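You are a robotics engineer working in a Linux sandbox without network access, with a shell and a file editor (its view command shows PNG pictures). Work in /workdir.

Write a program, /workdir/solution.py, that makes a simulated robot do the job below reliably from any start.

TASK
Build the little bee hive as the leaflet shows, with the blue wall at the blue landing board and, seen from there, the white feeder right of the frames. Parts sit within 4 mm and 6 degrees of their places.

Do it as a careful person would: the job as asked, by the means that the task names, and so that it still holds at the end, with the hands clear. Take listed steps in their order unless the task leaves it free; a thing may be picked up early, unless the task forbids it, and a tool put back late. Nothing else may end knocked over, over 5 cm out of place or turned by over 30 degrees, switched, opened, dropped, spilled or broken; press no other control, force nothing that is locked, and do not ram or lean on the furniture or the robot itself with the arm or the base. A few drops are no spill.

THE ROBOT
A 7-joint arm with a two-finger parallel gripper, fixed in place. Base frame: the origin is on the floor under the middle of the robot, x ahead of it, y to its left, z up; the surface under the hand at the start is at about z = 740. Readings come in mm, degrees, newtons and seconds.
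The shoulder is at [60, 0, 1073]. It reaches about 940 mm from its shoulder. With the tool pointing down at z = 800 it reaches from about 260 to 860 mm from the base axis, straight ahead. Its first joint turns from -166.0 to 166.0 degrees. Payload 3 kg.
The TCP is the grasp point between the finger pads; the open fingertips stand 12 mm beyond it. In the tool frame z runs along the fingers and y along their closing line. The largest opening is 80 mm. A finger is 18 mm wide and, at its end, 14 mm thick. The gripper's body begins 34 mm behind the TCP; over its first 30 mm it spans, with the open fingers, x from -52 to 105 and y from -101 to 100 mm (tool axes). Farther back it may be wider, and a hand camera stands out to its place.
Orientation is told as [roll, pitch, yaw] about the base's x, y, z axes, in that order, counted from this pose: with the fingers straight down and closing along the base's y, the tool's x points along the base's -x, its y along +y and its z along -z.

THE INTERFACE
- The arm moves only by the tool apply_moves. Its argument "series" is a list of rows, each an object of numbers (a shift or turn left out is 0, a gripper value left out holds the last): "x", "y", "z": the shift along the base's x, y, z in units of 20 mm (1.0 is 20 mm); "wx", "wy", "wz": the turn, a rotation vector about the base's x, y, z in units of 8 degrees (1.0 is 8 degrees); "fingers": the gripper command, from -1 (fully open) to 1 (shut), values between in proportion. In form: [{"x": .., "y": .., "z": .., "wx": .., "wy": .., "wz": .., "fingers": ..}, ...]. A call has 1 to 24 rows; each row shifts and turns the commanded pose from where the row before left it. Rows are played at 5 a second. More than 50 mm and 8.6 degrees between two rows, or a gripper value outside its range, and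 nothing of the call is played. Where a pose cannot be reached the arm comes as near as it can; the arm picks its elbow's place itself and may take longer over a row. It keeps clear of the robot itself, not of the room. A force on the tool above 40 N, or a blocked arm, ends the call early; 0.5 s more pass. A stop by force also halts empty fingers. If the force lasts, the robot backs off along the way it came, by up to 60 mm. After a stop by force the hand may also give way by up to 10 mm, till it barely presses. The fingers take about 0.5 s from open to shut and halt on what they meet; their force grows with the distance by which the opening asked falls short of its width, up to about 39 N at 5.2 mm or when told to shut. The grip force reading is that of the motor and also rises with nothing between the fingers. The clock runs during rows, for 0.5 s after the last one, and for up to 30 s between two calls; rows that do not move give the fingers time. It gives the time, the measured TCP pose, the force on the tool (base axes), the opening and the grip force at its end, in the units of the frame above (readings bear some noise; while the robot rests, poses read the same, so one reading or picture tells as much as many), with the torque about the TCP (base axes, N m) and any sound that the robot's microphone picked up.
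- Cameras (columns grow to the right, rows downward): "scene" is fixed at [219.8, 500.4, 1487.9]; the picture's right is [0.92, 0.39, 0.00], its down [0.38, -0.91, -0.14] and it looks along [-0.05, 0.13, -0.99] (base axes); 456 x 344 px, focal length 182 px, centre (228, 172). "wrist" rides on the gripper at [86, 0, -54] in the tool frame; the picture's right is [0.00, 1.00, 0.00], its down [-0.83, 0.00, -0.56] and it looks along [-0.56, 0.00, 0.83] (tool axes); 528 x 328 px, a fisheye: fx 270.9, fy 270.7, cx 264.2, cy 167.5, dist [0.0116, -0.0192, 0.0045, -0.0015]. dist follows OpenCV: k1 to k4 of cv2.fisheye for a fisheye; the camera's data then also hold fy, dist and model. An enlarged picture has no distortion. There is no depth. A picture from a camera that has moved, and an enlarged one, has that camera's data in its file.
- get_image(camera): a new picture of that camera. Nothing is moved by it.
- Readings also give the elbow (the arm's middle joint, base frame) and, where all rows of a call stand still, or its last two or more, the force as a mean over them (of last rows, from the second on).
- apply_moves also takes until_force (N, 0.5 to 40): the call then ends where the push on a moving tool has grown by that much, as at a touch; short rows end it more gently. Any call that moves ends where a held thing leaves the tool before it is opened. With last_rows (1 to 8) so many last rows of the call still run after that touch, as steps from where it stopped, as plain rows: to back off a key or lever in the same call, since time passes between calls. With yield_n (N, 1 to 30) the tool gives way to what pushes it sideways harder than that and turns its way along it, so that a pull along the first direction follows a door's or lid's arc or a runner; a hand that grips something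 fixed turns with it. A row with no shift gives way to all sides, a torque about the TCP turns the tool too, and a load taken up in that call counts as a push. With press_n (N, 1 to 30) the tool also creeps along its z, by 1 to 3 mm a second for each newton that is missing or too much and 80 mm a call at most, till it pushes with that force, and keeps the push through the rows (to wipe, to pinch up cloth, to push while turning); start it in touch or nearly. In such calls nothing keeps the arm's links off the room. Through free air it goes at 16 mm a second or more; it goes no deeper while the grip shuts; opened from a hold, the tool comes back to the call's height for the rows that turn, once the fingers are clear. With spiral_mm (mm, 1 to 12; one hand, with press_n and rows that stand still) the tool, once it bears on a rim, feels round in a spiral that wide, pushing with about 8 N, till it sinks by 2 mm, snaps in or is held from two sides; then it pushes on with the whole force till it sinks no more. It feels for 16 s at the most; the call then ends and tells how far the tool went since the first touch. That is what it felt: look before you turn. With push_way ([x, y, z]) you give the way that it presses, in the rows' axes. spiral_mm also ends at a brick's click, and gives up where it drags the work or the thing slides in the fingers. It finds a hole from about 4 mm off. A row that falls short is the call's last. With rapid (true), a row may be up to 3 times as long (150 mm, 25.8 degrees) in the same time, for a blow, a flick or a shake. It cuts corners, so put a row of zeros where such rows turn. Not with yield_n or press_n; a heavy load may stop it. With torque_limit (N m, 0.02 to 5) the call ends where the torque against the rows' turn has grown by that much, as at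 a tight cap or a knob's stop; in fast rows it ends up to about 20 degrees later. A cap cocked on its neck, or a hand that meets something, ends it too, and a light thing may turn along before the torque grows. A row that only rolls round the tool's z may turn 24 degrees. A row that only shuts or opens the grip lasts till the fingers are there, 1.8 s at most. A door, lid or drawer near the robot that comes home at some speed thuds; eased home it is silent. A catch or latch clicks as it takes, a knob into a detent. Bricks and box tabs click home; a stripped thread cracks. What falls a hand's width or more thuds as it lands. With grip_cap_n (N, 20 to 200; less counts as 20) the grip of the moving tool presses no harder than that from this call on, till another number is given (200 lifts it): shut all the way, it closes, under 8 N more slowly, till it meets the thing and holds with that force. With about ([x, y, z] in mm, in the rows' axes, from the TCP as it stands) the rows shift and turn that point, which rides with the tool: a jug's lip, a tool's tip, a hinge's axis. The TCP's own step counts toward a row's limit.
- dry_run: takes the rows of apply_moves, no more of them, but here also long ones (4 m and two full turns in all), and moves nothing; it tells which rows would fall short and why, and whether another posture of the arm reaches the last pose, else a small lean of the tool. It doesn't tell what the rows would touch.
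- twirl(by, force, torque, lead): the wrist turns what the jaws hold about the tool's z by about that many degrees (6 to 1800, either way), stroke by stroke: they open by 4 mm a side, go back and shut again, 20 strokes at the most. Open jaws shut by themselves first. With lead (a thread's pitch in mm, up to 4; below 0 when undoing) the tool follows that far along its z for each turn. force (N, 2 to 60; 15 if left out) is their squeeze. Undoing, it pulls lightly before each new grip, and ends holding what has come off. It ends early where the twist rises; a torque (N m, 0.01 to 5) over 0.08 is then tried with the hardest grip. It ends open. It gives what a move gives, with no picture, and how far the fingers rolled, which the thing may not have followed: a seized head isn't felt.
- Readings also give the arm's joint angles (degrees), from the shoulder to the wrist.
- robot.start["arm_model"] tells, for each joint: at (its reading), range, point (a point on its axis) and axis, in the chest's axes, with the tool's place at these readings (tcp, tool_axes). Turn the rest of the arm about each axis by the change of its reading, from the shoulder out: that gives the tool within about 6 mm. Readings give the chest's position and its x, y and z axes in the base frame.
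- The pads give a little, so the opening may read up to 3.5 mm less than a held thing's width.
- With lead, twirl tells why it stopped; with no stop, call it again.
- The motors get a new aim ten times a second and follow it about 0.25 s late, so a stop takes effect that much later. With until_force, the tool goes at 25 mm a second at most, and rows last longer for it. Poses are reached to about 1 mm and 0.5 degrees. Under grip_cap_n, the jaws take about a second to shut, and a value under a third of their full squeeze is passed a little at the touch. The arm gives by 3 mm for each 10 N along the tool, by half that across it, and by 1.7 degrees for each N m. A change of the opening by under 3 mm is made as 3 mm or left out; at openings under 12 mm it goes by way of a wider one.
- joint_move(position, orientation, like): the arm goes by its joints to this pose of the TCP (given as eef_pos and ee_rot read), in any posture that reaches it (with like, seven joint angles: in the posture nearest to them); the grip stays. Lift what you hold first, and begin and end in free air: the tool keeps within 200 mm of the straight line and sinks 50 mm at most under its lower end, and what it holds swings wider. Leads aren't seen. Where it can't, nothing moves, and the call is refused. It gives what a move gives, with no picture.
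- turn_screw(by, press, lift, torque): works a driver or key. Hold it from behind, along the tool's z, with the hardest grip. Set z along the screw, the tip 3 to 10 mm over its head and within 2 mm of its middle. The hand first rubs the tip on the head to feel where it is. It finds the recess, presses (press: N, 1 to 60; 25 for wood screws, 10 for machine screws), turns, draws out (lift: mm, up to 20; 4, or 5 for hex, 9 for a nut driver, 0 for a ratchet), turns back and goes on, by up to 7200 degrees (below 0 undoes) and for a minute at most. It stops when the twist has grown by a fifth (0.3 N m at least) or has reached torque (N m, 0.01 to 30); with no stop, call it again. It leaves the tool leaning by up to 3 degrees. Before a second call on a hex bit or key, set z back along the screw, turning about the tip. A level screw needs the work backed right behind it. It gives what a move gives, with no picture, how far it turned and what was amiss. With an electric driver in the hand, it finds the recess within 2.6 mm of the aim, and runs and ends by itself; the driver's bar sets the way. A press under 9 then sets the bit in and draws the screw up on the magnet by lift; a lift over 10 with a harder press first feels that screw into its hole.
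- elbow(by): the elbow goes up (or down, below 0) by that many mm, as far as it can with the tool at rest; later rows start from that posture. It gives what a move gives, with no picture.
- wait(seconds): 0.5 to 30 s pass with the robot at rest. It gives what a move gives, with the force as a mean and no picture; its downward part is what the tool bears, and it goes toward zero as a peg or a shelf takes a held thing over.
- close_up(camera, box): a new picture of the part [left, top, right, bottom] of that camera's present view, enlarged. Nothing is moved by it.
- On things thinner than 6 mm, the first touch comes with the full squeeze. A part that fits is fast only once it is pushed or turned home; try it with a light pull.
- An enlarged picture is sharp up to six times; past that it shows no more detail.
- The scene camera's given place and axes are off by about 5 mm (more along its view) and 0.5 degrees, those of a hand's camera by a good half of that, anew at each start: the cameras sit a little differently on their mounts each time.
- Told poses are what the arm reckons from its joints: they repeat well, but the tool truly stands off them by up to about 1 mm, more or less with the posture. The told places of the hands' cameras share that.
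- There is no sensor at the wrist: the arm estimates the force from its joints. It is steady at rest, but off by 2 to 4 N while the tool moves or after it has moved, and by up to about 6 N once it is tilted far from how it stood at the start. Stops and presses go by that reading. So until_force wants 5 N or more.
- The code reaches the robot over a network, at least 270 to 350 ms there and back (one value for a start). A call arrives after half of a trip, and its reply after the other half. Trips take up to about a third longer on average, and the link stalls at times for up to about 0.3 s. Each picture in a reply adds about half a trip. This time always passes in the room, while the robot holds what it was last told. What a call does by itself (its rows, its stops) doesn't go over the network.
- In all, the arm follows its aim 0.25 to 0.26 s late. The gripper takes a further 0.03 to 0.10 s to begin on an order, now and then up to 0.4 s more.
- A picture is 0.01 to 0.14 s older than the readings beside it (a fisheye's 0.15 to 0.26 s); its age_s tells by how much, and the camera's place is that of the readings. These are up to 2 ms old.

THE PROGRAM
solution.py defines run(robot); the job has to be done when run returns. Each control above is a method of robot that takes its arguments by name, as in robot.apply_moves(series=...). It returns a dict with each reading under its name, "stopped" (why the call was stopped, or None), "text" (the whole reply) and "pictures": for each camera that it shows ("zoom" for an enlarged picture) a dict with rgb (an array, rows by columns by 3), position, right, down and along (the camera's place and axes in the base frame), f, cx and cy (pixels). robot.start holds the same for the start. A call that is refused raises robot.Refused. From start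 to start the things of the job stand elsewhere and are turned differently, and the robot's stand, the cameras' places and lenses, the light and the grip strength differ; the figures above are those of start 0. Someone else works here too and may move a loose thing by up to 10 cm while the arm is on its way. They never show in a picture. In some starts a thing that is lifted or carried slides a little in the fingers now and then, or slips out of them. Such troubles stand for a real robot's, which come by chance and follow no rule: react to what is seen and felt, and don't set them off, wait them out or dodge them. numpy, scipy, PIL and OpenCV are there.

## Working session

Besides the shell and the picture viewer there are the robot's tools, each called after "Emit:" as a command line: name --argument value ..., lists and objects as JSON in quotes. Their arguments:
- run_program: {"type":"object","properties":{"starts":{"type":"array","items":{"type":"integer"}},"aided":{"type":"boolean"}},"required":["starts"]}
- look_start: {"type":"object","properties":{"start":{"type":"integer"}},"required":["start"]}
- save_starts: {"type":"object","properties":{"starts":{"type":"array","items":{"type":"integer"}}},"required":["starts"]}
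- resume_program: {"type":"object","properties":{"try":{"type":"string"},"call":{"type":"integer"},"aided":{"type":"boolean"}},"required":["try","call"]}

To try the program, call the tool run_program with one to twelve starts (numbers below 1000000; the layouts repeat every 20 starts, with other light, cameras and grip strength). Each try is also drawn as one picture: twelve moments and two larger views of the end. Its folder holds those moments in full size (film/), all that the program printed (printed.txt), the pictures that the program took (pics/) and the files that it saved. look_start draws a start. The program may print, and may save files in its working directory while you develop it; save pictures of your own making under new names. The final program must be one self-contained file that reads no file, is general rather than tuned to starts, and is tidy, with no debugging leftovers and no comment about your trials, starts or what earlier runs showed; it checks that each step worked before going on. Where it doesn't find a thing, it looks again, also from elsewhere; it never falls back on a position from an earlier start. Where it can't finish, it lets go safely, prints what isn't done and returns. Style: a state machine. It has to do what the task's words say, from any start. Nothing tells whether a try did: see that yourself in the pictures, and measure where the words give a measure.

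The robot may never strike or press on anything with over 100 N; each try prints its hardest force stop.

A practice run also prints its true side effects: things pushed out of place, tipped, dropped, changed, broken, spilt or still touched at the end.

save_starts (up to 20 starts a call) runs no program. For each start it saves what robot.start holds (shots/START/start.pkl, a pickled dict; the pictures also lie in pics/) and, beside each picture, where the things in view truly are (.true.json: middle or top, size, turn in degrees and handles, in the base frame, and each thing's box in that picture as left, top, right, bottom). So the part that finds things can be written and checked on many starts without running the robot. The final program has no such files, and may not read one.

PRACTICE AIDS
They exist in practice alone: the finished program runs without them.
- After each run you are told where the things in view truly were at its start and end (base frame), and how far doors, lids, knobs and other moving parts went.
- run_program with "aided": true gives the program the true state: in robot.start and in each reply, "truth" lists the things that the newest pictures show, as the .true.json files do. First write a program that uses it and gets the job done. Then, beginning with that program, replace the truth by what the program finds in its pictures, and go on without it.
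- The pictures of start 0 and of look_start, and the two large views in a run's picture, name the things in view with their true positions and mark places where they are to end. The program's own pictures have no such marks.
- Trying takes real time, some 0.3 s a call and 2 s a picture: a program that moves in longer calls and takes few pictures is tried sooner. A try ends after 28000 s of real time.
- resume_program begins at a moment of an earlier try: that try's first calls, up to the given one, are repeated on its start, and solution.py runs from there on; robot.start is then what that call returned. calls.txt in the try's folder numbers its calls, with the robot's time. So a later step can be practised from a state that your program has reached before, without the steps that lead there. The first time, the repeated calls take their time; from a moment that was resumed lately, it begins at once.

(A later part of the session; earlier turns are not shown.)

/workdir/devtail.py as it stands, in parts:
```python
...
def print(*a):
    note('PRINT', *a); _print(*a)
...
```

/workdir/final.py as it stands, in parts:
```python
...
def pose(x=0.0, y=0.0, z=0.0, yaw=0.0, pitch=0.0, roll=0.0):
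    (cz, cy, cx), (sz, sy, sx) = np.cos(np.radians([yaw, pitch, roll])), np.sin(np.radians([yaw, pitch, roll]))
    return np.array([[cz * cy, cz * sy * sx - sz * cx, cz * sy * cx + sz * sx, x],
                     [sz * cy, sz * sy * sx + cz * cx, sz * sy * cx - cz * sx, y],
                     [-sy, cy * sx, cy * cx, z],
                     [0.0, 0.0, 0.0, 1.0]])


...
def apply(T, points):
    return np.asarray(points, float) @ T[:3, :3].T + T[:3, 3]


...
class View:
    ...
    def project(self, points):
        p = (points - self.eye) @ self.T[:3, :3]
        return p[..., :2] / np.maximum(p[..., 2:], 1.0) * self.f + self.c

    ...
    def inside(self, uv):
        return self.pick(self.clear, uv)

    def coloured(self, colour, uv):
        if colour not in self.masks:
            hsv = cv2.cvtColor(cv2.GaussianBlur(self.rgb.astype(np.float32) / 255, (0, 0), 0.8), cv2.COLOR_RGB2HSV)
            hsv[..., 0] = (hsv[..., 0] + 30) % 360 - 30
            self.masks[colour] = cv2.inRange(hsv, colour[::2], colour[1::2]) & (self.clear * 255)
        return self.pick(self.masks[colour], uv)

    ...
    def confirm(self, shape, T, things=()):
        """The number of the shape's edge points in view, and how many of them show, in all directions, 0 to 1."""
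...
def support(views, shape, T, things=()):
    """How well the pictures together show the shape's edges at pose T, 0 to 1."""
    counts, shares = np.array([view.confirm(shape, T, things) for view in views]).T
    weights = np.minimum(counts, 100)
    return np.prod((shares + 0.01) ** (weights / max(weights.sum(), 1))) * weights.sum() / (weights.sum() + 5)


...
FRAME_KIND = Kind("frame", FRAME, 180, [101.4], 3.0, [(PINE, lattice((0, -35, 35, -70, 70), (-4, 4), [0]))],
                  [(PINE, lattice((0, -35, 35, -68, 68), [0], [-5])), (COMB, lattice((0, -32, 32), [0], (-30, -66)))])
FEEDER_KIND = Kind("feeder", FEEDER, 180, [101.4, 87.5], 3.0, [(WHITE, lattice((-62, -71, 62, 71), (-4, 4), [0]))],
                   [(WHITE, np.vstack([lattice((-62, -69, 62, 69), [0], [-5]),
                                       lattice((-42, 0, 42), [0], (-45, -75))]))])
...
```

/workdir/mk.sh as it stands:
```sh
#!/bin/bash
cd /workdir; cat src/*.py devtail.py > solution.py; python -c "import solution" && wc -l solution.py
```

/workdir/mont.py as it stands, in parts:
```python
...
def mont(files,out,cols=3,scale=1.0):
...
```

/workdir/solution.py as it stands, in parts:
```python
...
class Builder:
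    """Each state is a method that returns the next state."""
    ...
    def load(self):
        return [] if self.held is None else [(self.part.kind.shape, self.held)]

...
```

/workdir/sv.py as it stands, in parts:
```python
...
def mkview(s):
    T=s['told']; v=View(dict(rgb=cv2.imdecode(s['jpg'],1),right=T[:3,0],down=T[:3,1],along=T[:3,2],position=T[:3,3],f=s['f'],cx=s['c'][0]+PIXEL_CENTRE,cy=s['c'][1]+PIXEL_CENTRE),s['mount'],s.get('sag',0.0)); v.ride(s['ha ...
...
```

Emit:
run_program --starts '[225,226,227,228,229,230,231,232,233,234,235,236]'

```text
start 225: the program ran to its end; ended at 1062 s after 628 calls; force stops 0; side effects: none; picture: runs/044_start225/film.png
truly, at the start (base frame, mm): hive floor board middle [354.0, 455.0, 752.0], turned -2.0 degrees; corner post middle [260.0, 643.0, 807.0], turned 0.0 degrees; corner post middle [320.0, 643.0, 807.0], turned 90.0 degrees; corner post middle [380.0, 643.0, 807.0], turned 0.0 degrees; corner post middle [440.0, 643.0, 807.0], turned 90.0 degrees; end wall middle [70.0, 334.0, 798.0], turned 0.0 degrees; end wall middle [70.0, 380.0, 798.0], turned 0.0 degrees; notched wall middle [70.0, 426.0, 798.0], turned 0.0 degrees; entrance wall middle [70.0, 472.0, 798.0], turned 0.0 degrees; comb frame middle [-34.0, 603.0, 796.0], turned 0.0 degrees; comb frame middle [13.0, 603.0, 796.0], turned 0.0 degrees; comb frame middle [60.0, 603.0, 796.0], turned 0.0 degrees; comb frame middle [107.0, 603.0, 796.0], turned 0.0 degrees; syrup feeder middle [214.0, 689.0, 784.0], turned -180.0 degrees; entrance block middle [282.0, 314.0, 752.0], turned -3.0 degrees; crown board middle [670.0, 395.0, 751.0], turned -1.0 degrees
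truly, at the end (base frame, mm): hive roof middle [353.0, 469.0, 903.0], turned -1.0 degrees
frame: the arm was stopped: stopped in row 4: the held thing left the tool; the commanded pose is now the measured one
The hive is built.

start 226: the program ran to its end; ended at 1233 s after 686 calls; force stops 0; side effects: none; picture: runs/044_start226/film.png
truly, at the start (base frame, mm): hive floor board middle [475.0, 446.0, 752.0], turned -49.0 degrees; corner post middle [532.0, 589.0, 807.0], turned -45.0 degrees; corner post middle [575.0, 547.0, 807.0], turned 45.0 degrees; corner post middle [617.0, 504.0, 807.0], turned -45.0 degrees; corner post middle [660.0, 462.0, 807.0], turned 45.0 degrees; end wall middle [180.0, 505.0, 798.0], turned -45.0 degrees; end wall middle [212.0, 537.0, 798.0], turned -45.0 degrees; notched wall middle [245.0, 570.0, 798.0], turned -45.0 degrees; entrance wall middle [277.0, 602.0, 798.0], turned -45.0 degrees; comb frame middle [296.0, 769.0, 796.0], turned -45.0 degrees; comb frame middle [330.0, 735.0, 796.0], turned -45.0 degrees; comb frame middle [363.0, 702.0, 796.0], turned -45.0 degrees; comb frame middle [396.0, 669.0, 796.0], turned -45.0 degrees; syrup feeder middle [429.0, 636.0, 798.0], turned -45.0 degrees; entrance block middle [277.0, 418.0, 752.0], turned 32.0 degrees; crown board middle [648.0, 102.0, 751.0], turned -46.0 degrees
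truly, at the end (base frame, mm): hive floor board middle [473.0, 445.0, 752.0], turned -49.0 degrees; corner post middle [470.0, 574.0, 807.0], turned 41.0 degrees; corner post middle [370.0, 488.0, 807.0], turned 131.0 degrees; end wall middle [420.0, 531.0, 816.0], turned -139.0 degrees; hive roof middle [484.0, 454.0, 903.0], turned 131.0 degrees; leaflet middle [747.0, 705.0, 873.0], turned -45.0 degrees
The hive is built.

start 227: the program ran to its end; ended at 1442 s after 821 calls; force stops 0; side effects: none; picture: runs/044_start227/film.png
truly, at the start (base frame, mm): hive floor board middle [558.0, 363.0, 752.0], turned -48.0 degrees; corner post middle [603.0, 518.0, 807.0], turned -45.0 degrees; corner post middle [646.0, 476.0, 807.0], turned 45.0 degrees; corner post middle [688.0, 433.0, 807.0], turned -45.0 degrees; corner post middle [730.0, 391.0, 807.0], turned 45.0 degrees; end wall middle [250.0, 434.0, 798.0], turned -45.0 degrees; end wall middle [283.0, 467.0, 798.0], turned -45.0 degrees; notched wall middle [315.0, 499.0, 798.0], turned -45.0 degrees; entrance wall middle [348.0, 532.0, 798.0], turned -45.0 degrees; comb frame middle [367.0, 698.0, 796.0], turned -45.0 degrees; comb frame middle [400.0, 665.0, 796.0], turned -45.0 degrees; comb frame middle [433.0, 631.0, 796.0], turned -45.0 degrees; comb frame middle [467.0, 598.0, 796.0], turned -45.0 degrees; syrup feeder middle [500.0, 565.0, 798.0], turned -45.0 degrees; entrance block middle [407.0, 261.0, 752.0], turned -106.0 degrees; crown board middle [771.0, 27.0, 751.0], turned 110.0 degrees
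truly, at the end (base frame, mm): hive floor board middle [559.0, 364.0, 752.0], turned -48.0 degrees; corner post middle [553.0, 493.0, 807.0], turned 42.0 degrees; corner post middle [587.0, 256.0, 807.0], turned -139.0 degrees; corner post middle [454.0, 405.0, 807.0], turned 132.0 degrees; end wall middle [504.0, 449.0, 816.0], turned 42.0 degrees; entrance wall middle [520.0, 331.0, 816.0], turned -48.0 degrees; entrance block middle [517.0, 327.0, 776.0], turned -48.0 degrees; hive roof middle [570.0, 374.0, 903.0], turned 132.0 degrees; leaflet middle [818.0, 634.0, 873.0], turned -45.0 degrees
roof: it has moved
The hive is built.

start 228: the program ran to its end; ended at 1277 s after 720 calls; force stops 0; side effects: none; picture: runs/044_start228/film.png
truly, at the start (base frame, mm): hive floor board middle [418.0, -354.0, 752.0], turned -93.0 degrees; corner post middle [593.0, -260.0, 807.0], turned -90.0 degrees; corner post middle [593.0, -320.0, 807.0], turned 0.0 degrees; corner post middle [593.0, -380.0, 807.0], turned -90.0 degrees; corner post middle [593.0, -440.0, 807.0], turned 0.0 degrees; end wall middle [284.0, -70.0, 798.0], turned -90.0 degrees; end wall middle [330.0, -70.0, 798.0], turned -90.0 degrees; notched wall middle [376.0, -70.0, 798.0], turned -90.0 degrees; entrance wall middle [422.0, -70.0, 798.0], turned -90.0 degrees; comb frame middle [553.0, 34.0, 796.0], turned -90.0 degrees; comb frame middle [553.0, -13.0, 796.0], turned -90.0 degrees; comb frame middle [553.0, -60.0, 796.0], turned -90.0 degrees; comb frame middle [553.0, -107.0, 796.0], turned -90.0 degrees; syrup feeder middle [553.0, -154.0, 798.0], turned -90.0 degrees; entrance block middle [294.0, -184.0, 752.0], turned -49.0 degrees; crown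 board middle [362.0, -641.0, 751.0], turned 91.0 degrees
truly, at the end (base frame, mm): hive floor board middle [418.0, -354.0, 752.0], turned -93.0 degrees; corner post middle [373.0, -251.0, 807.0], turned 87.0 degrees; corner post middle [504.0, -258.0, 807.0], turned -3.0 degrees; end wall middle [438.0, -254.0, 816.0], turned -3.0 degrees; entrance block middle [362.0, -350.0, 776.0], turned -93.0 degrees; hive roof middle [432.0, -355.0, 903.0], turned -94.0 degrees; leaflet middle [772.0, -242.0, 873.0], turned -85.0 degrees
The hive is built.

start 229: the program ran to its end; ended at 1395 s after 796 calls; force stops 0; side effects: none; picture: runs/044_start229/film.png
truly, at the start (base frame, mm): hive floor board middle [439.0, -352.0, 752.0], turned 95.0 degrees; corner post middle [593.0, -260.0, 807.0], turned -90.0 degrees; corner post middle [593.0, -320.0, 807.0], turned 0.0 degrees; corner post middle [593.0, -380.0, 807.0], turned -90.0 degrees; corner post middle [593.0, -440.0, 807.0], turned 0.0 degrees; end wall middle [284.0, -70.0, 798.0], turned -90.0 degrees; end wall middle [330.0, -70.0, 798.0], turned -90.0 degrees; notched wall middle [376.0, -70.0, 798.0], turned -90.0 degrees; entrance wall middle [422.0, -70.0, 798.0], turned -90.0 degrees; comb frame middle [553.0, 34.0, 796.0], turned -90.0 degrees; comb frame middle [553.0, -13.0, 796.0], turned -90.0 degrees; comb frame middle [553.0, -60.0, 796.0], turned -90.0 degrees; comb frame middle [553.0, -107.0, 796.0], turned -90.0 degrees; syrup feeder middle [553.0, -154.0, 798.0], turned -90.0 degrees; entrance block middle [276.0, -279.0, 752.0], turned 169.0 degrees; crown board middle [320.0, -623.0, 751.0], turned -80.0 degrees
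truly, at the end (base frame, mm): hive floor board middle [439.0, -352.0, 752.0], turned 95.0 degrees; corner post middle [349.0, -260.0, 807.0], turned 96.0 degrees; corner post middle [499.0, -447.0, 807.0], turned -85.0 degrees; corner post middle [368.0, -460.0, 807.0], turned -174.0 degrees; end wall middle [434.0, -453.0, 816.0], turned 6.0 degrees; notched wall middle [359.0, -361.0, 816.0], turned 96.0 degrees; hive roof middle [425.0, -353.0, 903.0], turned -84.0 degrees; leaflet middle [807.0, -257.0, 873.0], turned -93.0 degrees
blue wall: the arm was stopped: stopped in row 7: the held thing left the tool; the commanded pose is now the measured one
entrance block: the arm was stopped: stopped in row 4: the held thing left the tool; the commanded pose is now the measured one
entrance block: the arm cannot reach its place
entrance block: the arm cannot reach its place
roof: the arm was stopped: stopped in row 8: the held thing left the tool; the commanded pose is now the measured one
The hive is built.

start 230: the program ran to its end; ended at 1135 s after 639 calls; force stops 0; side effects: none; picture: runs/044_start230/film.png
truly, at the start (base frame, mm): hive floor board middle [338.0, 458.0, 752.0], turned -4.0 degrees; corner post middle [260.0, 643.0, 807.0], turned 0.0 degrees; corner post middle [320.0, 643.0, 807.0], turned 90.0 degrees; corner post middle [380.0, 643.0, 807.0], turned 0.0 degrees; corner post middle [440.0, 643.0, 807.0], turned 90.0 degrees; end wall middle [70.0, 334.0, 798.0], turned 0.0 degrees; end wall middle [70.0, 380.0, 798.0], turned 0.0 degrees; notched wall middle [70.0, 426.0, 798.0], turned 0.0 degrees; entrance wall middle [70.0, 472.0, 798.0], turned 0.0 degrees; comb frame middle [-34.0, 603.0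, 796.0], turned 0.0 degrees; comb frame middle [13.0, 603.0, 796.0], turned 0.0 degrees; comb frame middle [60.0, 603.0, 796.0], turned 0.0 degrees; comb frame middle [107.0, 603.0, 796.0], turned 0.0 degrees; syrup feeder middle [154.0, 603.0, 798.0], turned 0.0 degrees; entrance block middle [518.0, 384.0, 752.0], turned 145.0 degrees; crown board middle [726.0, 371.0, 751.0], turned -176.0 degrees
truly, at the end (base frame, mm): hive roof middle [339.0, 475.0, 903.0], turned 175.0 degrees; leaflet middle [268.0, 796.0, 873.0], turned 1.0 degrees
post: it has moved
plug: it has moved
The hive is built.

start 231: the program ran to its end; ended at 1121 s after 690 calls; force stops 0; side effects: none; picture: runs/044_start231/film.png
truly, at the start (base frame, mm): hive floor board middle [628.0, 204.0, 752.0], turned -45.0 degrees; corner post middle [674.0, 377.0, 807.0], turned -45.0 degrees; corner post middle [716.0, 334.0, 807.0], turned 45.0 degrees; corner post middle [759.0, 292.0, 807.0], turned -45.0 degrees; corner post middle [801.0, 250.0, 807.0], turned 45.0 degrees; end wall middle [321.0, 293.0, 798.0], turned -45.0 degrees; end wall middle [354.0, 325.0, 798.0], turned -45.0 degrees; notched wall middle [386.0, 358.0, 798.0], turned -45.0 degrees; entrance wall middle [419.0, 390.0, 798.0], turned -45.0 degrees; comb frame middle [438.0, 556.0, 796.0], turned -45.0 degrees; comb frame middle [471.0, 523.0, 796.0], turned -45.0 degrees; comb frame middle [504.0, 490.0, 796.0], turned -45.0 degrees; comb frame middle [537.0, 457.0, 796.0], turned -45.0 degrees; syrup feeder middle [571.0, 424.0, 798.0], turned -45.0 degrees; entrance block middle [400.0, 199.0, 752.0], turned 162.0 degrees; crown board middle [754.0, -47.0, 751.0],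 turned -39.0 degrees
truly, at the end (base frame, mm): hive floor board middle [628.0, 206.0, 752.0], turned -45.0 degrees; corner post middle [756.0, 192.0, 807.0], turned -45.0 degrees; corner post middle [663.0, 99.0, 807.0], turned -135.0 degrees; corner post middle [522.0, 241.0, 807.0], turned 135.0 degrees; end wall middle [710.0, 145.0, 816.0], turned -135.0 degrees; entrance wall middle [592.0, 170.0, 816.0], turned -45.0 degrees; entrance block middle [588.0, 166.0, 776.0], turned -45.0 degrees; hive roof middle [638.0, 217.0, 903.0], turned 135.0 degrees; leaflet middle [900.0, 465.0, 873.0], turned -46.0 degrees
post: it has moved
post: it has moved
post: it has moved
post: it has moved
post: it has moved
entrance block: it has moved
The hive is built.

start 232: the program ran to its end; ended at 2613 s after 1634 calls; force stops 0; side effects: none; picture: runs/044_start232/film.png
truly, at the start (base frame, mm): hive floor board middle [327.0, 606.0, 752.0], turned 0.0 degrees; corner post middle [210.0, 743.0, 807.0], turned 0.0 degrees; corner post middle [270.0, 743.0, 807.0], turned 90.0 degrees; corner post middle [330.0, 743.0, 807.0], turned 0.0 degrees; corner post middle [390.0, 743.0, 807.0], turned 90.0 degrees; end wall middle [20.0, 434.0, 798.0], turned 0.0 degrees; end wall middle [20.0, 480.0, 798.0], turned 0.0 degrees; notched wall middle [20.0, 526.0, 798.0], turned 0.0 degrees; entrance wall middle [20.0, 572.0, 798.0], turned 0.0 degrees; comb frame middle [-84.0, 703.0, 796.0], turned 0.0 degrees; comb frame middle [-37.0, 703.0, 796.0], turned 0.0 degrees; comb frame middle [10.0, 703.0, 796.0], turned 0.0 degrees; comb frame middle [57.0, 703.0, 796.0], turned 0.0 degrees; syrup feeder middle [104.0, 703.0, 798.0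], turned 0.0 degrees; entrance block middle [331.0, 450.0, 752.0], turned 2.0 degrees; crown board middle [598.0, 470.0, 751.0], turned 4.0 degrees
truly, at the end (base frame, mm): hive floor board middle [328.0, 606.0, 752.0], turned 0.0 degrees; corner post middle [428.0, 686.0, 807.0], turned 0.0 degrees; corner post middle [228.0, 688.0, 807.0], turned 90.0 degrees; corner post middle [427.0, 554.0, 807.0], turned -91.0 degrees; corner post middle [227.0, 556.0, 807.0], turned 180.0 degrees; end wall middle [427.0, 621.0, 816.0], turned 89.0 degrees; end wall middle [227.0, 622.0, 816.0], turned 89.0 degrees; notched wall middle [328.0, 687.0, 816.0], turned 180.0 degrees; entrance wall middle [327.0, 555.0, 816.0], turned 0.0 degrees; comb frame middle [-84.0, 703.0, 796.0], turned 0.0 degrees; comb frame middle [255.0, 623.0, 823.0], turned 179.0 degrees; comb frame middle [291.0, 622.0, 823.0], turned -1.0 degrees; comb frame middle [57.0, 703.0, 796.0], turned 0.0 degrees; syrup feeder middle [104.0, 703.0, 798.0], turned 0.0 degrees; entrance block middle [327.0, 550.0, 776.0], turned 0.0 degrees; crown board middle [598.0, 470.0, 751.0], turned 4.0 degrees
post: it has moved
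frame: it is not to be seen
frame: it is not to be seen
frame: it is not to be seen
frame: it is not to be seen
frame: it is not to be seen
frame: it is not to be seen
frame: it is not to be seen
frame: it is not to be seen
frame: it is not to be seen
frame: it is not to be seen
frame: it is not to be seen
frame: it is not to be seen
frame: it is not to be seen
frame: it is not to be seen
frame: it is not to be seen
frame: it is not to be seen
frame: it is not to be seen
frame: it is not to be seen
frame: it is not to be seen
Not done: frame, frame, feeder, crown board, plug, roof

start 233: the program ran to its end; ended at 1123 s after 665 calls; force stops 0; side effects: none; picture: runs/044_start233/film.png
truly, at the start (base frame, mm): hive floor board middle [453.0, -438.0, 752.0], turned -89.0 degrees; corner post middle [593.0, -360.0, 807.0], turned -90.0 degrees; corner post middle [593.0, -420.0, 807.0], turned 0.0 degrees; corner post middle [593.0, -480.0, 807.0], turned -90.0 degrees; corner post middle [593.0, -540.0, 807.0], turned 0.0 degrees; end wall middle [284.0, -170.0, 798.0], turned -90.0 degrees; end wall middle [330.0, -170.0, 798.0], turned -90.0 degrees; notched wall middle [376.0, -170.0, 798.0], turned -90.0 degrees; entrance wall middle [422.0, -170.0, 798.0], turned -90.0 degrees; comb frame middle [553.0, -66.0, 796.0], turned -90.0 degrees; comb frame middle [553.0, -113.0, 796.0], turned -90.0 degrees; comb frame middle [553.0, -160.0, 796.0], turned -90.0 degrees; comb frame middle [553.0, -207.0, 796.0], turned -90.0 degrees; syrup feeder middle [553.0, -254.0, 798.0], turned -90.0 degrees; entrance block middle [297.0, -272.0, 752.0], turned 17.0 degrees; crown board middle [332.0, -755.0, 751.0], turned -90.0 degrees
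truly, at the end (base frame, mm): hive floor board middle [453.0, -438.0, 752.0], turned -89.0 degrees; corner post middle [405.0, -539.0, 807.0], turned -179.0 degrees; corner post middle [400.0, -339.0, 807.0], turned 91.0 degrees; entrance wall middle [402.0, -439.0, 816.0], turned 91.0 degrees; entrance block middle [397.0, -439.0, 776.0], turned -89.0 degrees; hive roof middle [469.0, -440.0, 903.0], turned 91.0 degrees; leaflet middle [815.0, -383.0, 873.0], turned -91.0 degrees
The hive is built.

start 234: the program ran to its end; ended at 1150 s after 643 calls; force stops 0; side effects: none; picture: runs/044_start234/film.png
truly, at the start (base frame, mm): hive floor board middle [288.0, 535.0, 752.0], turned 2.0 degrees; corner post middle [210.0, 693.0, 807.0], turned 0.0 degrees; corner post middle [270.0, 693.0, 807.0], turned 90.0 degrees; corner post middle [330.0, 693.0, 807.0], turned 0.0 degrees; corner post middle [390.0, 693.0, 807.0], turned 90.0 degrees; end wall middle [20.0, 384.0, 798.0], turned 0.0 degrees; end wall middle [20.0, 430.0, 798.0], turned 0.0 degrees; notched wall middle [20.0, 476.0, 798.0], turned 0.0 degrees; entrance wall middle [20.0, 522.0, 798.0], turned 0.0 degrees; comb frame middle [-84.0, 653.0, 796.0], turned 0.0 degrees; comb frame middle [-37.0, 653.0, 796.0], turned 0.0 degrees; comb frame middle [10.0, 653.0, 796.0], turned 0.0 degrees; comb frame middle [57.0, 653.0, 796.0], turned 0.0 degrees; syrup feeder middle [104.0, 653.0, 798.0], turned 0.0 degrees; entrance block middle [140.0, 372.0, 752.0], turned -100.0 degrees; crown board middle [586.0, 436.0, 751.0], turned 0.0 degrees
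truly, at the end (base frame, mm): hive floor board middle [287.0, 536.0, 752.0], turned 2.0 degrees; hive roof middle [285.0, 551.0, 903.0], turned -177.0 degrees; leaflet middle [243.0, 872.0, 873.0], turned 2.0 degrees
roof: it has moved
The hive is built.

start 235: the program ran to its end; ended at 1315 s after 739 calls; force stops 0; side effects: none; picture: runs/044_start235/film.png
truly, at the start (base frame, mm): hive floor board middle [435.0, -418.0, 752.0], turned -93.0 degrees; corner post middle [593.0, -310.0, 807.0], turned -90.0 degrees; corner post middle [593.0, -370.0, 807.0], turned 0.0 degrees; corner post middle [593.0, -430.0, 807.0], turned -90.0 degrees; corner post middle [593.0, -490.0, 807.0], turned 0.0 degrees; end wall middle [284.0, -120.0, 798.0], turned -90.0 degrees; end wall middle [330.0, -120.0, 798.0], turned -90.0 degrees; notched wall middle [376.0, -120.0, 798.0], turned -90.0 degrees; entrance wall middle [422.0, -120.0, 798.0], turned -90.0 degrees; comb frame middle [553.0, -16.0, 796.0], turned -90.0 degrees; comb frame middle [553.0, -63.0, 796.0], turned -90.0 degrees; comb frame middle [553.0, -110.0, 796.0], turned -90.0 degrees; comb frame middle [553.0, -157.0, 796.0], turned -90.0 degrees; syrup feeder middle [675.0, -203.0, 784.0], turned -176.0 degrees; entrance block middle [236.0, -257.0, 752.0], turned 86.0 degrees; crown board middle [359.0, -702.0, 751.0], turned -80.0 degrees
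truly, at the end (base frame, mm): hive floor board middle [434.0, -418.0, 752.0], turned -93.0 degrees; corner post middle [389.0, -316.0, 807.0], turned 87.0 degrees; corner post middle [377.0, -515.0, 807.0], turned 176.0 degrees; entrance wall middle [384.0, -415.0, 816.0], turned -93.0 degrees; entrance block middle [378.0, -414.0, 776.0], turned -93.0 degrees; hive roof middle [447.0, -422.0, 903.0], turned 87.0 degrees; leaflet middle [827.0, -380.0, 873.0], turned -90.0 degrees
post: it has moved
post: it has moved
feeder: the arm was stopped: stopped in row 4: the held thing left the tool; the commanded pose is now the measured one
The hive is built.

start 236: the program ran to its end; ended at 1324 s after 722 calls; force stops 0; side effects: none; picture: runs/044_start236/film.png
truly, at the start (base frame, mm): hive floor board middle [357.0, 532.0, 752.0], turned -2.0 degrees; corner post middle [260.0, 693.0, 807.0], turned 0.0 degrees; corner post middle [320.0, 693.0, 807.0], turned 90.0 degrees; corner post middle [380.0, 693.0, 807.0], turned 0.0 degrees; corner post middle [440.0, 693.0, 807.0], turned 90.0 degrees; end wall middle [70.0, 384.0, 798.0], turned 0.0 degrees; end wall middle [70.0, 430.0, 798.0], turned 0.0 degrees; notched wall middle [70.0, 476.0, 798.0], turned 0.0 degrees; entrance wall middle [70.0, 522.0, 798.0], turned 0.0 degrees; comb frame middle [-34.0, 653.0, 796.0], turned 0.0 degrees; comb frame middle [13.0, 653.0, 796.0], turned 0.0 degrees; comb frame middle [60.0, 653.0, 796.0], turned 0.0 degrees; comb frame middle [107.0, 653.0, 796.0], turned 0.0 degrees; syrup feeder middle [154.0, 653.0, 798.0], turned 0.0 degrees; entrance block middle [169.0, 384.0, 752.0], turned 76.0 degrees; crown board middle [692.0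, 449.0, 751.0], turned 3.0 degrees
truly, at the end (base frame, mm): hive roof middle [360.0, 547.0, 903.0], turned 178.0 degrees; leaflet middle [276.0, 870.0, 873.0], turned -1.0 degrees
frame: the arm was stopped: the held thing left the tool; the commanded pose is now the measured one
The hive is built.
```

View /workdir/runs/044_start232/film.png

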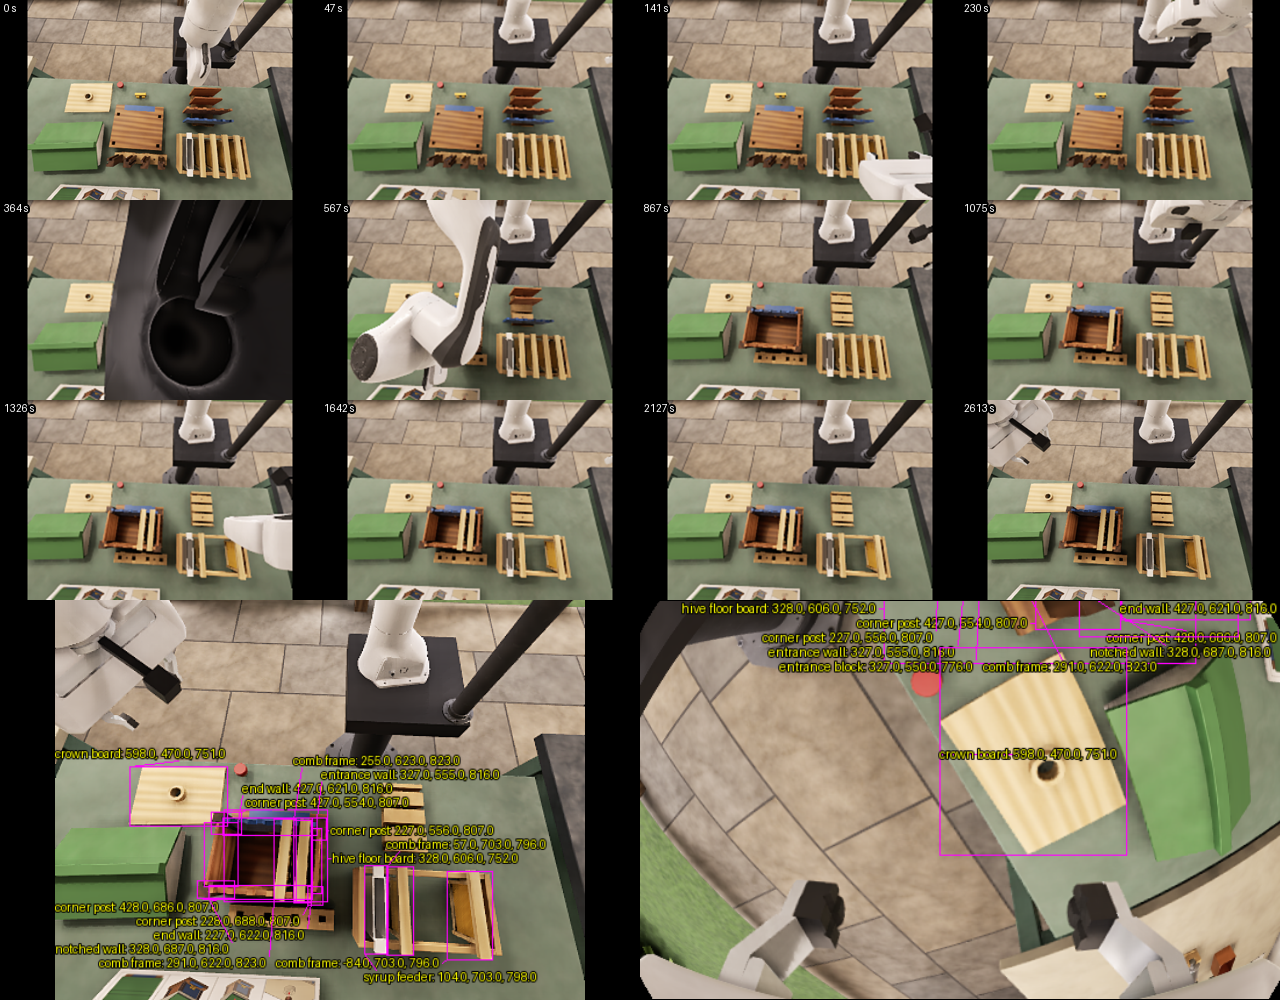

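```bash
cd /workdir; ls runs/044_start232 runs/044_start232/pics | head -30; ls runs/044_start232/pics | wc -l; sed -n 1,110p runs/044_start232/calls.txt | tr '\n' ';' | cut -c1-3000
```

```text
runs/044_start232:
calls.txt
film
film.png
pics
printed.txt
solution.py

runs/044_start232/pics:
000_scene.json
000_scene.png
000_wrist.json
000_wrist.png
002_scene.json
002_scene.png
004_zoom.json
004_zoom.png
007_zoom.json
007_zoom.png
010_zoom.json
010_zoom.png
012_zoom.json
012_zoom.png
015_zoom.json
015_zoom.png
017_zoom.json
017_zoom.png
020_zoom.json
020_zoom.png
022_zoom.json
1014
1 1.1 s apply_moves;2 1.4 s get_image;3 6.2 s joint_move;4 6.5 s close_up;5 9.4 s joint_move;6 9.7 s close_up;7 11.8 s joint_move;8 12.1 s close_up;9 16.1 s joint_move;10 16.4 s close_up;11 21.5 s joint_move;12 21.8 s close_up;13 24.8 s joint_move;14 25.1 s close_up;15 27.9 s joint_move;16 28.2 s close_up;17 30.6 s joint_move;18 30.9 s close_up;19 34.1 s joint_move;20 34.4 s close_up;21 37.5 s joint_move;22 37.8 s close_up;23 39.7 s joint_move;24 40.0 s close_up;25 41.1 s dry_run;26 46.6 s apply_moves;27 46.9 s close_up;28 50.2 s joint_move;29 53.5 s joint_move;30 53.8 s close_up;31 58.8 s joint_move;32 59.1 s close_up;33 62.0 s joint_move;34 62.3 s close_up;35 66.0 s joint_move;36 66.3 s close_up;37 69.1 s joint_move;38 69.4 s close_up;39 90.9 s joint_move;40 91.2 s close_up;41 94.1 s joint_move;42 94.4 s close_up;43 102.0 s joint_move;44 102.3 s close_up;45 105.0 s joint_move;46 105.3 s close_up;47 108.7 s joint_move;48 109.0 s close_up;49 112.2 s joint_move;50 112.5 s close_up;51 113.3 s dry_run;52 114.7 s apply_moves;53 115.0 s close_up;54 117.9 s joint_move;55 118.2 s close_up;56 124.7 s joint_move;57 125.0 s close_up;58 127.8 s joint_move;59 128.1 s close_up;60 132.8 s joint_move;61 133.1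 s close_up;62 135.9 s joint_move;63 136.2 s close_up;64 141.0 s joint_move;65 141.3 s close_up;66 144.1 s joint_move;67 144.4 s close_up;68 151.7 s joint_move;69 152.0 s close_up;70 155.0 s joint_move;71 155.3 s close_up;72 158.7 s joint_move;73 159.0 s close_up;74 161.8 s joint_move;75 162.1 s close_up;76 166.9 s joint_move;77 167.2 s close_up;78 170.1 s joint_move;79 170.3 s close_up;80 174.9 s joint_move;81 175.2 s close_up;82 178.9 s joint_move;83 179.2 s close_up;84 182.3 s joint_move;85 182.6 s close_up;86 185.9 s joint_move;87 186.2 s close_up;88 191.4 s joint_move;89 191.7 s close_up;90 194.3 s dry_run;91 201.5 s apply_moves;92 201.8 s close_up;93 203.3 s dry_run;94 204.7 s apply_moves;95 205.0 s close_up;96 206.6 s dry_run;97 209.7 s joint_move;98 210.0 s close_up;99 213.6 s joint_move;100 214.8 s dry_run;101 217.6 s apply_moves;102 217.9 s close_up;103 219.5 s dry_run;104 221.3 s joint_move;105 225.1 s joint_move;106 225.4 s close_up;107 229.6 s joint_move;108 229.9 s close_up;109 232.9 s joint_move;110 233.2 s close_up;
```

```bash
cd /workdir && ./mk.sh && cat >> solution.py <<'E'


Builder.choose = lambda self: None
E
python -c "import solution"; cat src/d_arm.py | sed -n 1,20p; cat src/e_move.py
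```

```text
2174 solution.py


# ---------------------------------------------------------------- the arm's joints

def spin(axis, angles):
    """Rotation matrices about one axis."""
    return Rotation.from_rotvec(np.multiply.outer(angles, axis), degrees=True).as_matrix()


def turned(R, v):
    return np.einsum("...ij,...j->...i", R, v)


def swing(axis, a, b):
    """The angles about the axis that turn the vectors a towards the vectors b."""
    return np.degrees(np.arctan2(np.cross(a, b) @ axis, np.sum(a * b, axis=-1) - (a @ axis) * (b @ axis)))


def double_swing(outer, inner, a, b, side):
    """The angles about two square axes that turn a into b, and where that can be done."""


# ---------------------------------------------------------------- moving and looking

class Trouble(Exception):
    """A step did not work."""


class Arm:
    """The robot's controls, in terms of poses of the hand."""

    def __init__(self, robot):
        self.robot = robot
        self.reading = robot.start
        self.kinematics = Kinematics(robot.start)
        self.lens = robot.start["pictures"]["wrist"]
        self.mount, self.sag = np.eye(4), 0.0
        self.camera = inv(self.hand) @ View(self.lens).told
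        self.opening = self.gap

    @property
    def hand(self):
        return shifted(pose(*self.reading["eef_pos"], *self.reading["ee_rot"][::-1]), -self.sag * UP)

    @property
    def joints(self):
        return np.array(self.reading["joint angles"], float)

    @property
    def gap(self):
        return float(self.reading["finger_gap"])

    @staticmethod
    def rows(start, end, stride, twist):
        shift, turn = end[:3, 3] - start[:3, 3], turn_between(start, end)
        count = max(1, int(np.ceil(max(np.linalg.norm(shift) / stride, np.linalg.norm(turn) / twist))))
        row = np.r_[shift / 20, turn / 8] / count
        return [dict(zip(("x", "y", "z", "wx", "wy", "wz"), map(float, row)))] * count

    def play(self, rows, **options):
        """Plays the rows and tells whether they were stopped."""
        for first in range(0, len(rows), 24):
            self.reading = self.robot.apply_moves(series=rows[first:first + 24], **options)
            if self.reading["stopped"]:
                return True
        return False

    def glide(self, target, stride=35.0, **options):
        """Goes straight to the target, by stride mm a row, and tells whether something stopped it."""
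        return self.play(self.rows(self.hand, target, stride, 7.0), **options)

    def follow(self, path, stride=35.0):
        """Goes through free air along a list of poses."""
        rows = [row for a, b in zip([self.hand] + path, path) for row in self.rows(a, b, stride, 7.0)]
        if self.play(rows + [{"x": 0.0}]):
            raise Trouble(f"the arm was stopped: {self.reading['stopped']}")
        if self.off(path[-1])[0] > 12:
            raise Trouble("the arm fell short")

    def off(self, target):
        return np.linalg.norm(target[:3, 3] - self.hand[:3, 3]), np.linalg.norm(turn_between(self.hand, target))

    def settle(self, target):
        """Takes out what the arm stands off a target in free air."""
        for _ in range(3):
            shift, turn = self.off(target)
            if shift < 0.35 and turn < 0.2:
                break
            self.play(self.rows(self.hand, target, 20.0, 5.0) + [{"x": 0.0}])

    def can_follow(self, path):
        rows = [row for a, b in zip([self.hand] + path, path) for row in self.rows(a, b, 60.0, 60.0)]
        return "fall short" not in self.robot.dry_run(series=rows[:24])["text"]

    def jump(self, target, like):
        """Goes by the joints to the target, and tells whether the robot did so."""
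        angles = Rotation.from_matrix(target[:3, :3]).as_euler("xyz", degrees=True)
        try:
            self.reading = self.robot.joint_move(position=(target[:3, 3] + self.sag * UP).tolist(),
                                                 orientation=angles.tolist(), like=like.tolist())
        except self.robot.Refused as refusal:
            note("refused", str(refusal), self.hand[:3, 3], self.joints, target[:3, 3], angles, like)
            return False
        if self.reading["stopped"]:
            raise Trouble(f"the arm was stopped: {self.reading['stopped']}")
        return self.off(target)[0] < 10

    def cross(self, target, like, load):
        """Goes through free air to a far target, by the joints or else straight, and tells whether it got there."""
        corners = np.vstack([apply(T, shape.corners) for shape, T in outfit(np.eye(4), self.gap, load)])
        for q in self.kinematics.legs(self.joints, like, corners)[:-1]:
            note("leg", q)
            self.jump(self.kinematics.forward(q)[0], q)
        if not (self.jump(target, like) or self.jump(target, self.joints)) and self.can_follow([target]):
            self.follow([target])
        return self.off(target)[0] < 12

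    def open_to(self, opening):
        self.opening = float(np.clip(opening, 0, 80))
        self.play([{"fingers": 1 - self.opening / 40}])

    def viewpoint(self, point, distance, yaw, pitch):
        """The pose of the hand from which its camera looks straight at the point."""
        T = pose(yaw=yaw, pitch=pitch)
        return shifted(T, point - apply(T @ self.camera, distance * UP))

    def shoot(self, points=None):
        """A picture of the hand's camera: a wide one, or one that just takes in the points."""
        middle, size = np.array([self.lens["cx"], self.lens["cy"]]), np.array(self.lens["rgb"].shape[1::-1])
        low, high = middle - self.lens["f"] * np.array([[0.72, 0.44], [-0.72, -0.44]])
        if points is not None:
            p = apply(inv(self.hand @ self.camera), points)
            angle = np.arctan2(np.linalg.norm(p[:, :2], axis=1, keepdims=True), p[:, 2:])
            uv = middle + unit(p[:, :2]) * angle * self.lens["f"]
            low = np.clip(uv.min(0) - 15, 0, size - 90)
            high = np.clip(uv.max(0) + 15, low + 90, size)
        picture = self.robot.close_up(camera="wrist", box=[*map(int, low), *map(int, high)])["pictures"]["zoom"]
        view = View(picture, self.mount, self.sag)
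        view.ride(view.T @ inv(self.camera @ self.mount), self.gap)
        return view
```

Emit:
resume_program --try "044_start232" --call 0

```text
refused: call: 1 to 1387 in that try
```

Emit:
save_starts --starts '[232]'

```text
shots/232: start.pkl, pics/000_scene.true.json, pics/000_wrist.true.json
```

```bash
cd /workdir && cat > rs0.py <<'E'
# rs0.py START [extra]: dev build that resumes after call 1 of a try on that start
import sys,pickle,base64,zlib,subprocess,numpy as np
s=pickle.load(open(f'shots/{sys.argv[1]}/start.pkl','rb'))
s={k:v for k,v in s.items() if k not in('truth',)}; w=dict(s['pictures']['wrist']); w['rgb']=np.zeros_like(w['rgb']); s['pictures']={'wrist':w}
subprocess.run(['./mk.sh'])
open('solution.py','a').write(f'''

_run = run
def run(robot):
    import base64, zlib
    class Proxy:
        start = pickle.loads(zlib.decompress(base64.b64decode({base64.b64encode(zlib.compress(pickle.dumps(s))).decode()!r})))
        def __getattr__(self, n): return getattr(robot, n)
    _run(Proxy())
'''+(sys.argv[2] if len(sys.argv)>2 else '')+'\n')
E
python rs0.py 232 "Builder.choose = lambda self: None" && python -c "import solution"
```

```text
2174 solution.py
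```

Emit:
resume_program --try "044_start232" --call 1

```text
start 232: the program ran to its end; ended at 406 s after 186 calls; force stops 0; side effects: none; picture: runs/046_start232/film.png
truly, at the start (base frame, mm): hive floor board middle [327.0, 606.0, 752.0], turned 0.0 degrees; corner post middle [210.0, 743.0, 807.0], turned 0.0 degrees; corner post middle [270.0, 743.0, 807.0], turned 90.0 degrees; corner post middle [330.0, 743.0, 807.0], turned 0.0 degrees; corner post middle [390.0, 743.0, 807.0], turned 90.0 degrees; end wall middle [20.0, 434.0, 798.0], turned 0.0 degrees; end wall middle [20.0, 480.0, 798.0], turned 0.0 degrees; notched wall middle [20.0, 526.0, 798.0], turned 0.0 degrees; entrance wall middle [20.0, 572.0, 798.0], turned 0.0 degrees; comb frame middle [-84.0, 703.0, 796.0], turned 0.0 degrees; comb frame middle [-37.0, 703.0, 796.0], turned 0.0 degrees; comb frame middle [10.0, 703.0, 796.0], turned 0.0 degrees; comb frame middle [57.0, 703.0, 796.0], turned 0.0 degrees; syrup feeder middle [104.0, 703.0, 798.0], turned 0.0 degrees; entrance block middle [331.0, 450.0, 752.0], turned 2.0 degrees; crown board middle [598.0, 470.0, 751.0], turned 4.0 degrees
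truly, at the end (base frame, mm): hive floor board middle [327.0, 606.0, 752.0], turned 0.0 degrees; corner post middle [210.0, 743.0, 807.0], turned 0.0 degrees; corner post middle [270.0, 743.0, 807.0], turned 90.0 degrees; corner post middle [330.0, 743.0, 807.0], turned 0.0 degrees; corner post middle [390.0, 743.0, 807.0], turned 90.0 degrees; end wall middle [20.0, 434.0, 798.0], turned 0.0 degrees; end wall middle [20.0, 480.0, 798.0], turned 0.0 degrees; notched wall middle [20.0, 526.0, 798.0], turned 0.0 degrees; entrance wall middle [20.0, 572.0, 798.0], turned 0.0 degrees; comb frame middle [-84.0, 703.0, 796.0], turned 0.0 degrees; comb frame middle [-37.0, 703.0, 796.0], turned 0.0 degrees; comb frame middle [10.0, 703.0, 796.0], turned 0.0 degrees; comb frame middle [57.0, 703.0, 796.0], turned 0.0 degrees; syrup feeder middle [104.0, 703.0, 798.0], turned 0.0 degrees; entrance block middle [331.0, 450.0, 752.0], turned 2.0 degrees; crown board middle [598.0, 470.0, 751.0], turned 4.0 degrees
t=406 cpu=114 shots=79
```

```bash
cd /workdir && grep -v "STATE" runs/046*/notes.txt | tr '\n' '~' | sed 's/~   shot \([0-9]*\)/ #\1/g' | tr '~' '\n' | cut -c1-150
```

```text
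2 floor 0.91 [328.2,609.36] #0 #1 #2 #3 #4 #5
28 cal 0.83 [1.44,1.3,-2.51] -0.7 [0.5,0.85,0.73] [326.16,605.51] -0.38 #6 #7 #8 #9 #10
43 refused it found no way there; nothing moved [328.9,607.4,1046.4] [68.,37.9,-3.,64.4,1.7,97.6,-0.8] [-180.47,396.76,1046.57] [0.,20.,121.28] [64.96
43 refused it found no way there; nothing moved [328.9,607.4,1046.4] [68.,37.9,-3.,64.4,1.7,97.6,-0.8] [-180.47,396.76,1046.57] [0.,20.,121.28] [68.,3
50 leg [27.35,5.21,45.19,113.31,-3.67,85.14,3.65] #12
56 hint crown board 0.67 [596.94,470.69] #13 #14
65 examined crown board 0.88 [597.27,470.21,740.] 3.63
65 hint blue wall 0.71 [19.38,571.96] #15 #16
72 examined blue wall 0.75 [19.35,571.45,746.] 0.02
72 hint notched wall 0.69 [18.51,526.04]
72 examined notched wall 0.82 [19.31,525.61,746.] -0.04
72 hint end wall 0.6 [18.59,479.94] #17 #18
94 examined end wall 0.71 [19.28,479.29,746.] 0.14
94 hint end wall 0.55 [18.74,434.32]
94 examined end wall 0.52 [19.88,433.68,746.] -0.06
94 hint feeder 0.65 [103.42,702.73] #19 #20
106 examined feeder 0.39 [102.88,702.52,841.4] 90.09
106 hint feeder 0.25 [241.02,974.16] #21 #22
116 examined feeder 0.06 [346.74,962.8,841.4] 71.02 #23 #24 #25 #26 #27
140 hint feeder 0.29 [436.09,881.72] #28 #29
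148 examined feeder 0.14 [546.23,898.61,827.5] 0.14
148 hint feeder 0.28 [345.73,924.2] #30 #31
161 examined feeder 0.13 [346.67,924.53,827.5] 173.74
161 refused it found no way there; nothing moved [319.8,841.,1049.] [71.6,48.,1.8,67.,-2.6,20.9,-178.6] [-180.47,396.76,1046.57] [0.,20.,121.28] [64.9
161 refused it found no way there; nothing moved [319.8,841.,1049.] [71.6,48.,1.8,67.,-2.6,20.9,-178.6] [-180.47,396.76,1046.57] [0.,20.,121.28] [71.6
173 leg [26.39,4.98,45.63,113.62,-2.8,84.65,3.] #33
180 hint frame 0.61 [9.39,702.67] #34 #35
191 examined frame 0.31 [9.34,702.24,841.4] 90.07
191 hint frame 0.45 [56.31,708.06]
191 examined frame 0.35 [56.54,702.28,841.4] 90.09 #36 #37
199 examined frame 0.25 [56.08,702.35,841.4] 89.98
199 hint frame 0.31 [-84.62,702.19] #38 #39
207 examined frame 0.26 [-84.79,701.95,841.4] 89.95 #40 #41
222 hint frame 0.47 [498.88,460.06] #42 #43
229 examined frame 0.12 [547.,501.91,841.4] 3.66
229 hint frame 0.34 [483.01,481.27]
229 examined frame 0.12 [546.99,501.91,841.4] 3.66 #44 #45
239 examined frame 0.07 [543.49,505.95,841.4] 3.61
239 hint frame 0.31 [581.19,425.5]
239 examined frame 0.19 [536.55,540.05,841.4] 3.66 #46 #47
250 examined frame 0.1 [570.91,396.63,841.4] 3.67
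250 hint frame 0.26 [452.9,338.24] #48 #49
259 examined frame 0.14 [512.22,390.76,841.4] -0.01 #50
264 hint frame 0.37 [563.58,552.68] #51 #52
272 examined frame 0.06 [480.49,639.12,841.4] 90.07 #53 #54
279 hint frame 0.56 [511.64,539.15]
279 examined frame 0.08 [476.73,636.69,841.4] 97.39 #55 #56
287 examined frame 0.24 [523.55,541.04,841.4] 3.77
287 refused it found no way there; nothing moved [418.3,564.4,1041.5] [52.5,23.3,4.9,90.9,2.1,67.,71.] [-180.47,396.76,1046.57] [0.,20.,121.28] [64.96
287 refused it found no way there; nothing moved [418.3,564.4,1041.5] [52.5,23.3,4.9,90.9,2.1,67.,71.] [-180.47,396.76,1046.57] [0.,20.,121.28] [52.5,
297 hint frame 0.55 [-37.57,693.15]
297 examined frame 0.35 [-37.76,701.97,841.4] 90.16 #58 #59
306 examined frame 0.38 [-37.53,701.97,841.4] 90.09
306 hint frame 0.51 [-222.09,370.51]
306 refused it found no way there; nothing moved [-118.4,640.5,1041.1] [100.1,22.7,5.3,91.9,2.1,66.7,71.2] [-208.91,353.78,1043.8] [0.,20.,127.29] [10
306 refused it found no way there; nothing moved [-118.4,640.5,1041.1] [100.1,22.7,5.3,91.9,2.1,66.7,71.2] [-208.91,353.78,1043.8] [0.,20.,127.29] [10
314 leg [58.95,-1.02,79.17,116.57,-16.66,93.89,34.6]
314 refused it found no way there; nothing moved [-209.1,353.5,1044.] [33.9,29.6,101.5,123.8,-24.1,84.5,21.8] [-225.07,337.51,1078.38] [-31.83,14.9,10
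314 leg [86.37,-11.99,51.63,125.46,-9.79,80.39,47.4]
314 refused it found no way there; nothing moved [-209.1,353.5,1044.] [33.9,29.6,101.5,123.8,-24.1,84.5,21.8] [-240.1,320.57,1073.41] [-26.26,-0.72,91
314 refused it found no way there; nothing moved [-209.1,353.5,1044.] [33.9,29.6,101.5,123.8,-24.1,84.5,21.8] [-266.63,284.92,1041.27] [0.,4.,62.29] [
314 refused it found no way there; nothing moved [-209.1,353.5,1044.] [33.9,29.6,101.5,123.8,-24.1,84.5,21.8] [-266.63,284.92,1041.27] [0.,4.,62.29] [
314 leg [53.37,0.62,79.82,117.94,-18.76,92.43,-1.89]
314 refused it found no way there; nothing moved [-209.1,353.5,1044.] [33.9,29.6,101.5,123.8,-24.1,84.5,21.8] [-189.47,364.79,1067.01] [-17.41,30.95,1
314 leg [75.11,-10.5,53.04,126.41,-13.97,79.54,-25.6]
314 refused it found no way there; nothing moved [-209.1,353.5,1044.] [33.9,29.6,101.5,123.8,-24.1,84.5,21.8] [-169.45,374.77,1062.22] [-10.76,27.35,1
314 refused it found no way there; nothing moved [-209.1,353.5,1044.] [33.9,29.6,101.5,123.8,-24.1,84.5,21.8] [-127.9,391.41,1041.27] [0.,4.,-167.71] 
319 examined frame 0.12 [-293.97,426.57,841.4] 90.16
319 hint frame 0.27 [3.42,689.08]
319 examined frame 0.35 [9.47,702.33,841.4] 90.09
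319 leg [37.21,49.12,96.45,109.43,-44.09,102.69,-21.32]
323 leg [55.88,35.8,66.1,89.79,-27.98,103.9,-14.55]
324 leg [76.4,33.63,32.44,74.63,-12.64,102.91,-7.77] #62 #63
332 examined frame 0.4 [9.13,702.21,841.4] 90.06
332 hint frame 0.27 [40.01,370.82] #64 #65
339 examined frame 0.17 [-51.52,353.3,841.4] 0.15 #66
344 hint frame 0.37 [565.85,368.91]
344 examined frame 0.1 [570.91,396.63,841.4] 3.67 #67 #68
351 examined frame 0.1 [584.41,383.73,841.4] 3.72
351 hint frame 0.28 [479.25,370.7]
351 examined frame 0.1 [561.48,390.81,841.4] 0.08 #69 #70
360 examined frame 0.13 [545.95,381.7,841.4] 3.78
360 hint frame 0.27 [580.05,436.84]
360 examined frame 0.1 [566.35,382.56,841.4] 3.74 #71 #72
369 examined frame 0.09 [571.26,398.79,841.4] 3.62
369 hint post 0.84 [268.86,743.06] #73 #74
386 examined post 0.72 [209.96,742.78,764.] 0.38
386 hint post 0.8 [209.14,743.04]
386 examined post 0.65 [269.64,742.39,764.] 90.99
386 hint post 0.73 [388.4,744.01] #75 #76
398 examined post 0.66 [388.73,743.15,764.] 91.31
398 hint post 0.68 [328.41,742.71]
398 examined post 0.75 [328.95,743.46,764.] 0.62
398 hint entrance block 0.73 [330.18,450.97] #77 #78
406 examined entrance block 0.82 [330.38,450.1,740.] 2.48
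406 hint plug 0.88 [440.5,399.26]
406 examined plug 0.82 [441.17,398.51,740.] 0.
```

```bash
cd /workdir && cat > t84.py <<'E'
from sv import *
S=load('046')
mont([cv2.resize(np.ascontiguousarray(mkview(S[i]).rgb[:,:,::-1]),(480,360)) for i in (0,1,2,19,20,34,35,38,39)],'pics/m.png',3,1.0)
def split(views,kind,T,things=()):
    out=[]
    for groups in (kind.spots,kind.body):
        for colour,points in groups:
            P=apply(T,points); r=[]
            for v in views:
                uv=v.project(P); ok=v.inside(uv); r.append(round(v.coloured(colour,uv).sum()/max(ok.sum(),1),2))
            out.append(r)
    return round(support(views,kind.shape,T,things),2),out
def hsv(v,P):
    h=cv2.cvtColor(cv2.GaussianBlur(v.rgb.astype(np.float32)/255,(0,0),0.8),cv2.COLOR_RGB2HSV); uv=v.project(P); uv=uv[v.inside(uv)].astype(int); return h[uv[:,1],uv[:,0]]
for idx,kind,T in (((19,20),FEEDER_KIND,pose(102.9,702.5,841.4,90)),((34,35),FRAME_KIND,pose(9.3,702.2,841.4,90)),((38,39),FRAME_KIND,pose(-84.8,702,841.4,90))):
    V=[mkview(S[i]) for i in idx]; print(kind.name,split(V,kind,T))
    for v in V: print(np.median(hsv(v,apply(T,kind.spots[0][1])),axis=0).round(2), v.confirm(kind.shape,T))
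E
python t84.py
```

```text
feeder (np.float64(0.78), [[np.float64(0.0), np.float64(1.0)], [np.float64(0.0), np.float64(0.4)]])
[22.27  0.29  1.  ] (208, np.float64(0.7908983693115624))
[26.64  0.25  1.  ] (169, np.float64(0.7847763066832042))
frame (np.float64(0.79), [[np.float64(0.0), np.float64(0.0)], [np.float64(0.0), np.float64(0.0)], [np.float64(1.0), np.float64(0.5)]])
[28.83  0.52  0.93] (241, np.float64(0.9925291086266881))
[28.75  0.53  0.98] (290, np.float64(0.6499493590242015))
frame (np.float64(0.63), [[np.float64(0.3), np.float64(0.1)], [np.float64(0.4), np.float64(0.0)], [np.float64(0.67), np.float64(0.5)]])
[29.49  0.53  1.  ] (232, np.float64(0.7045485529420452))
[29.22  0.53  0.99] (289, np.float64(0.5682039599555722))
```

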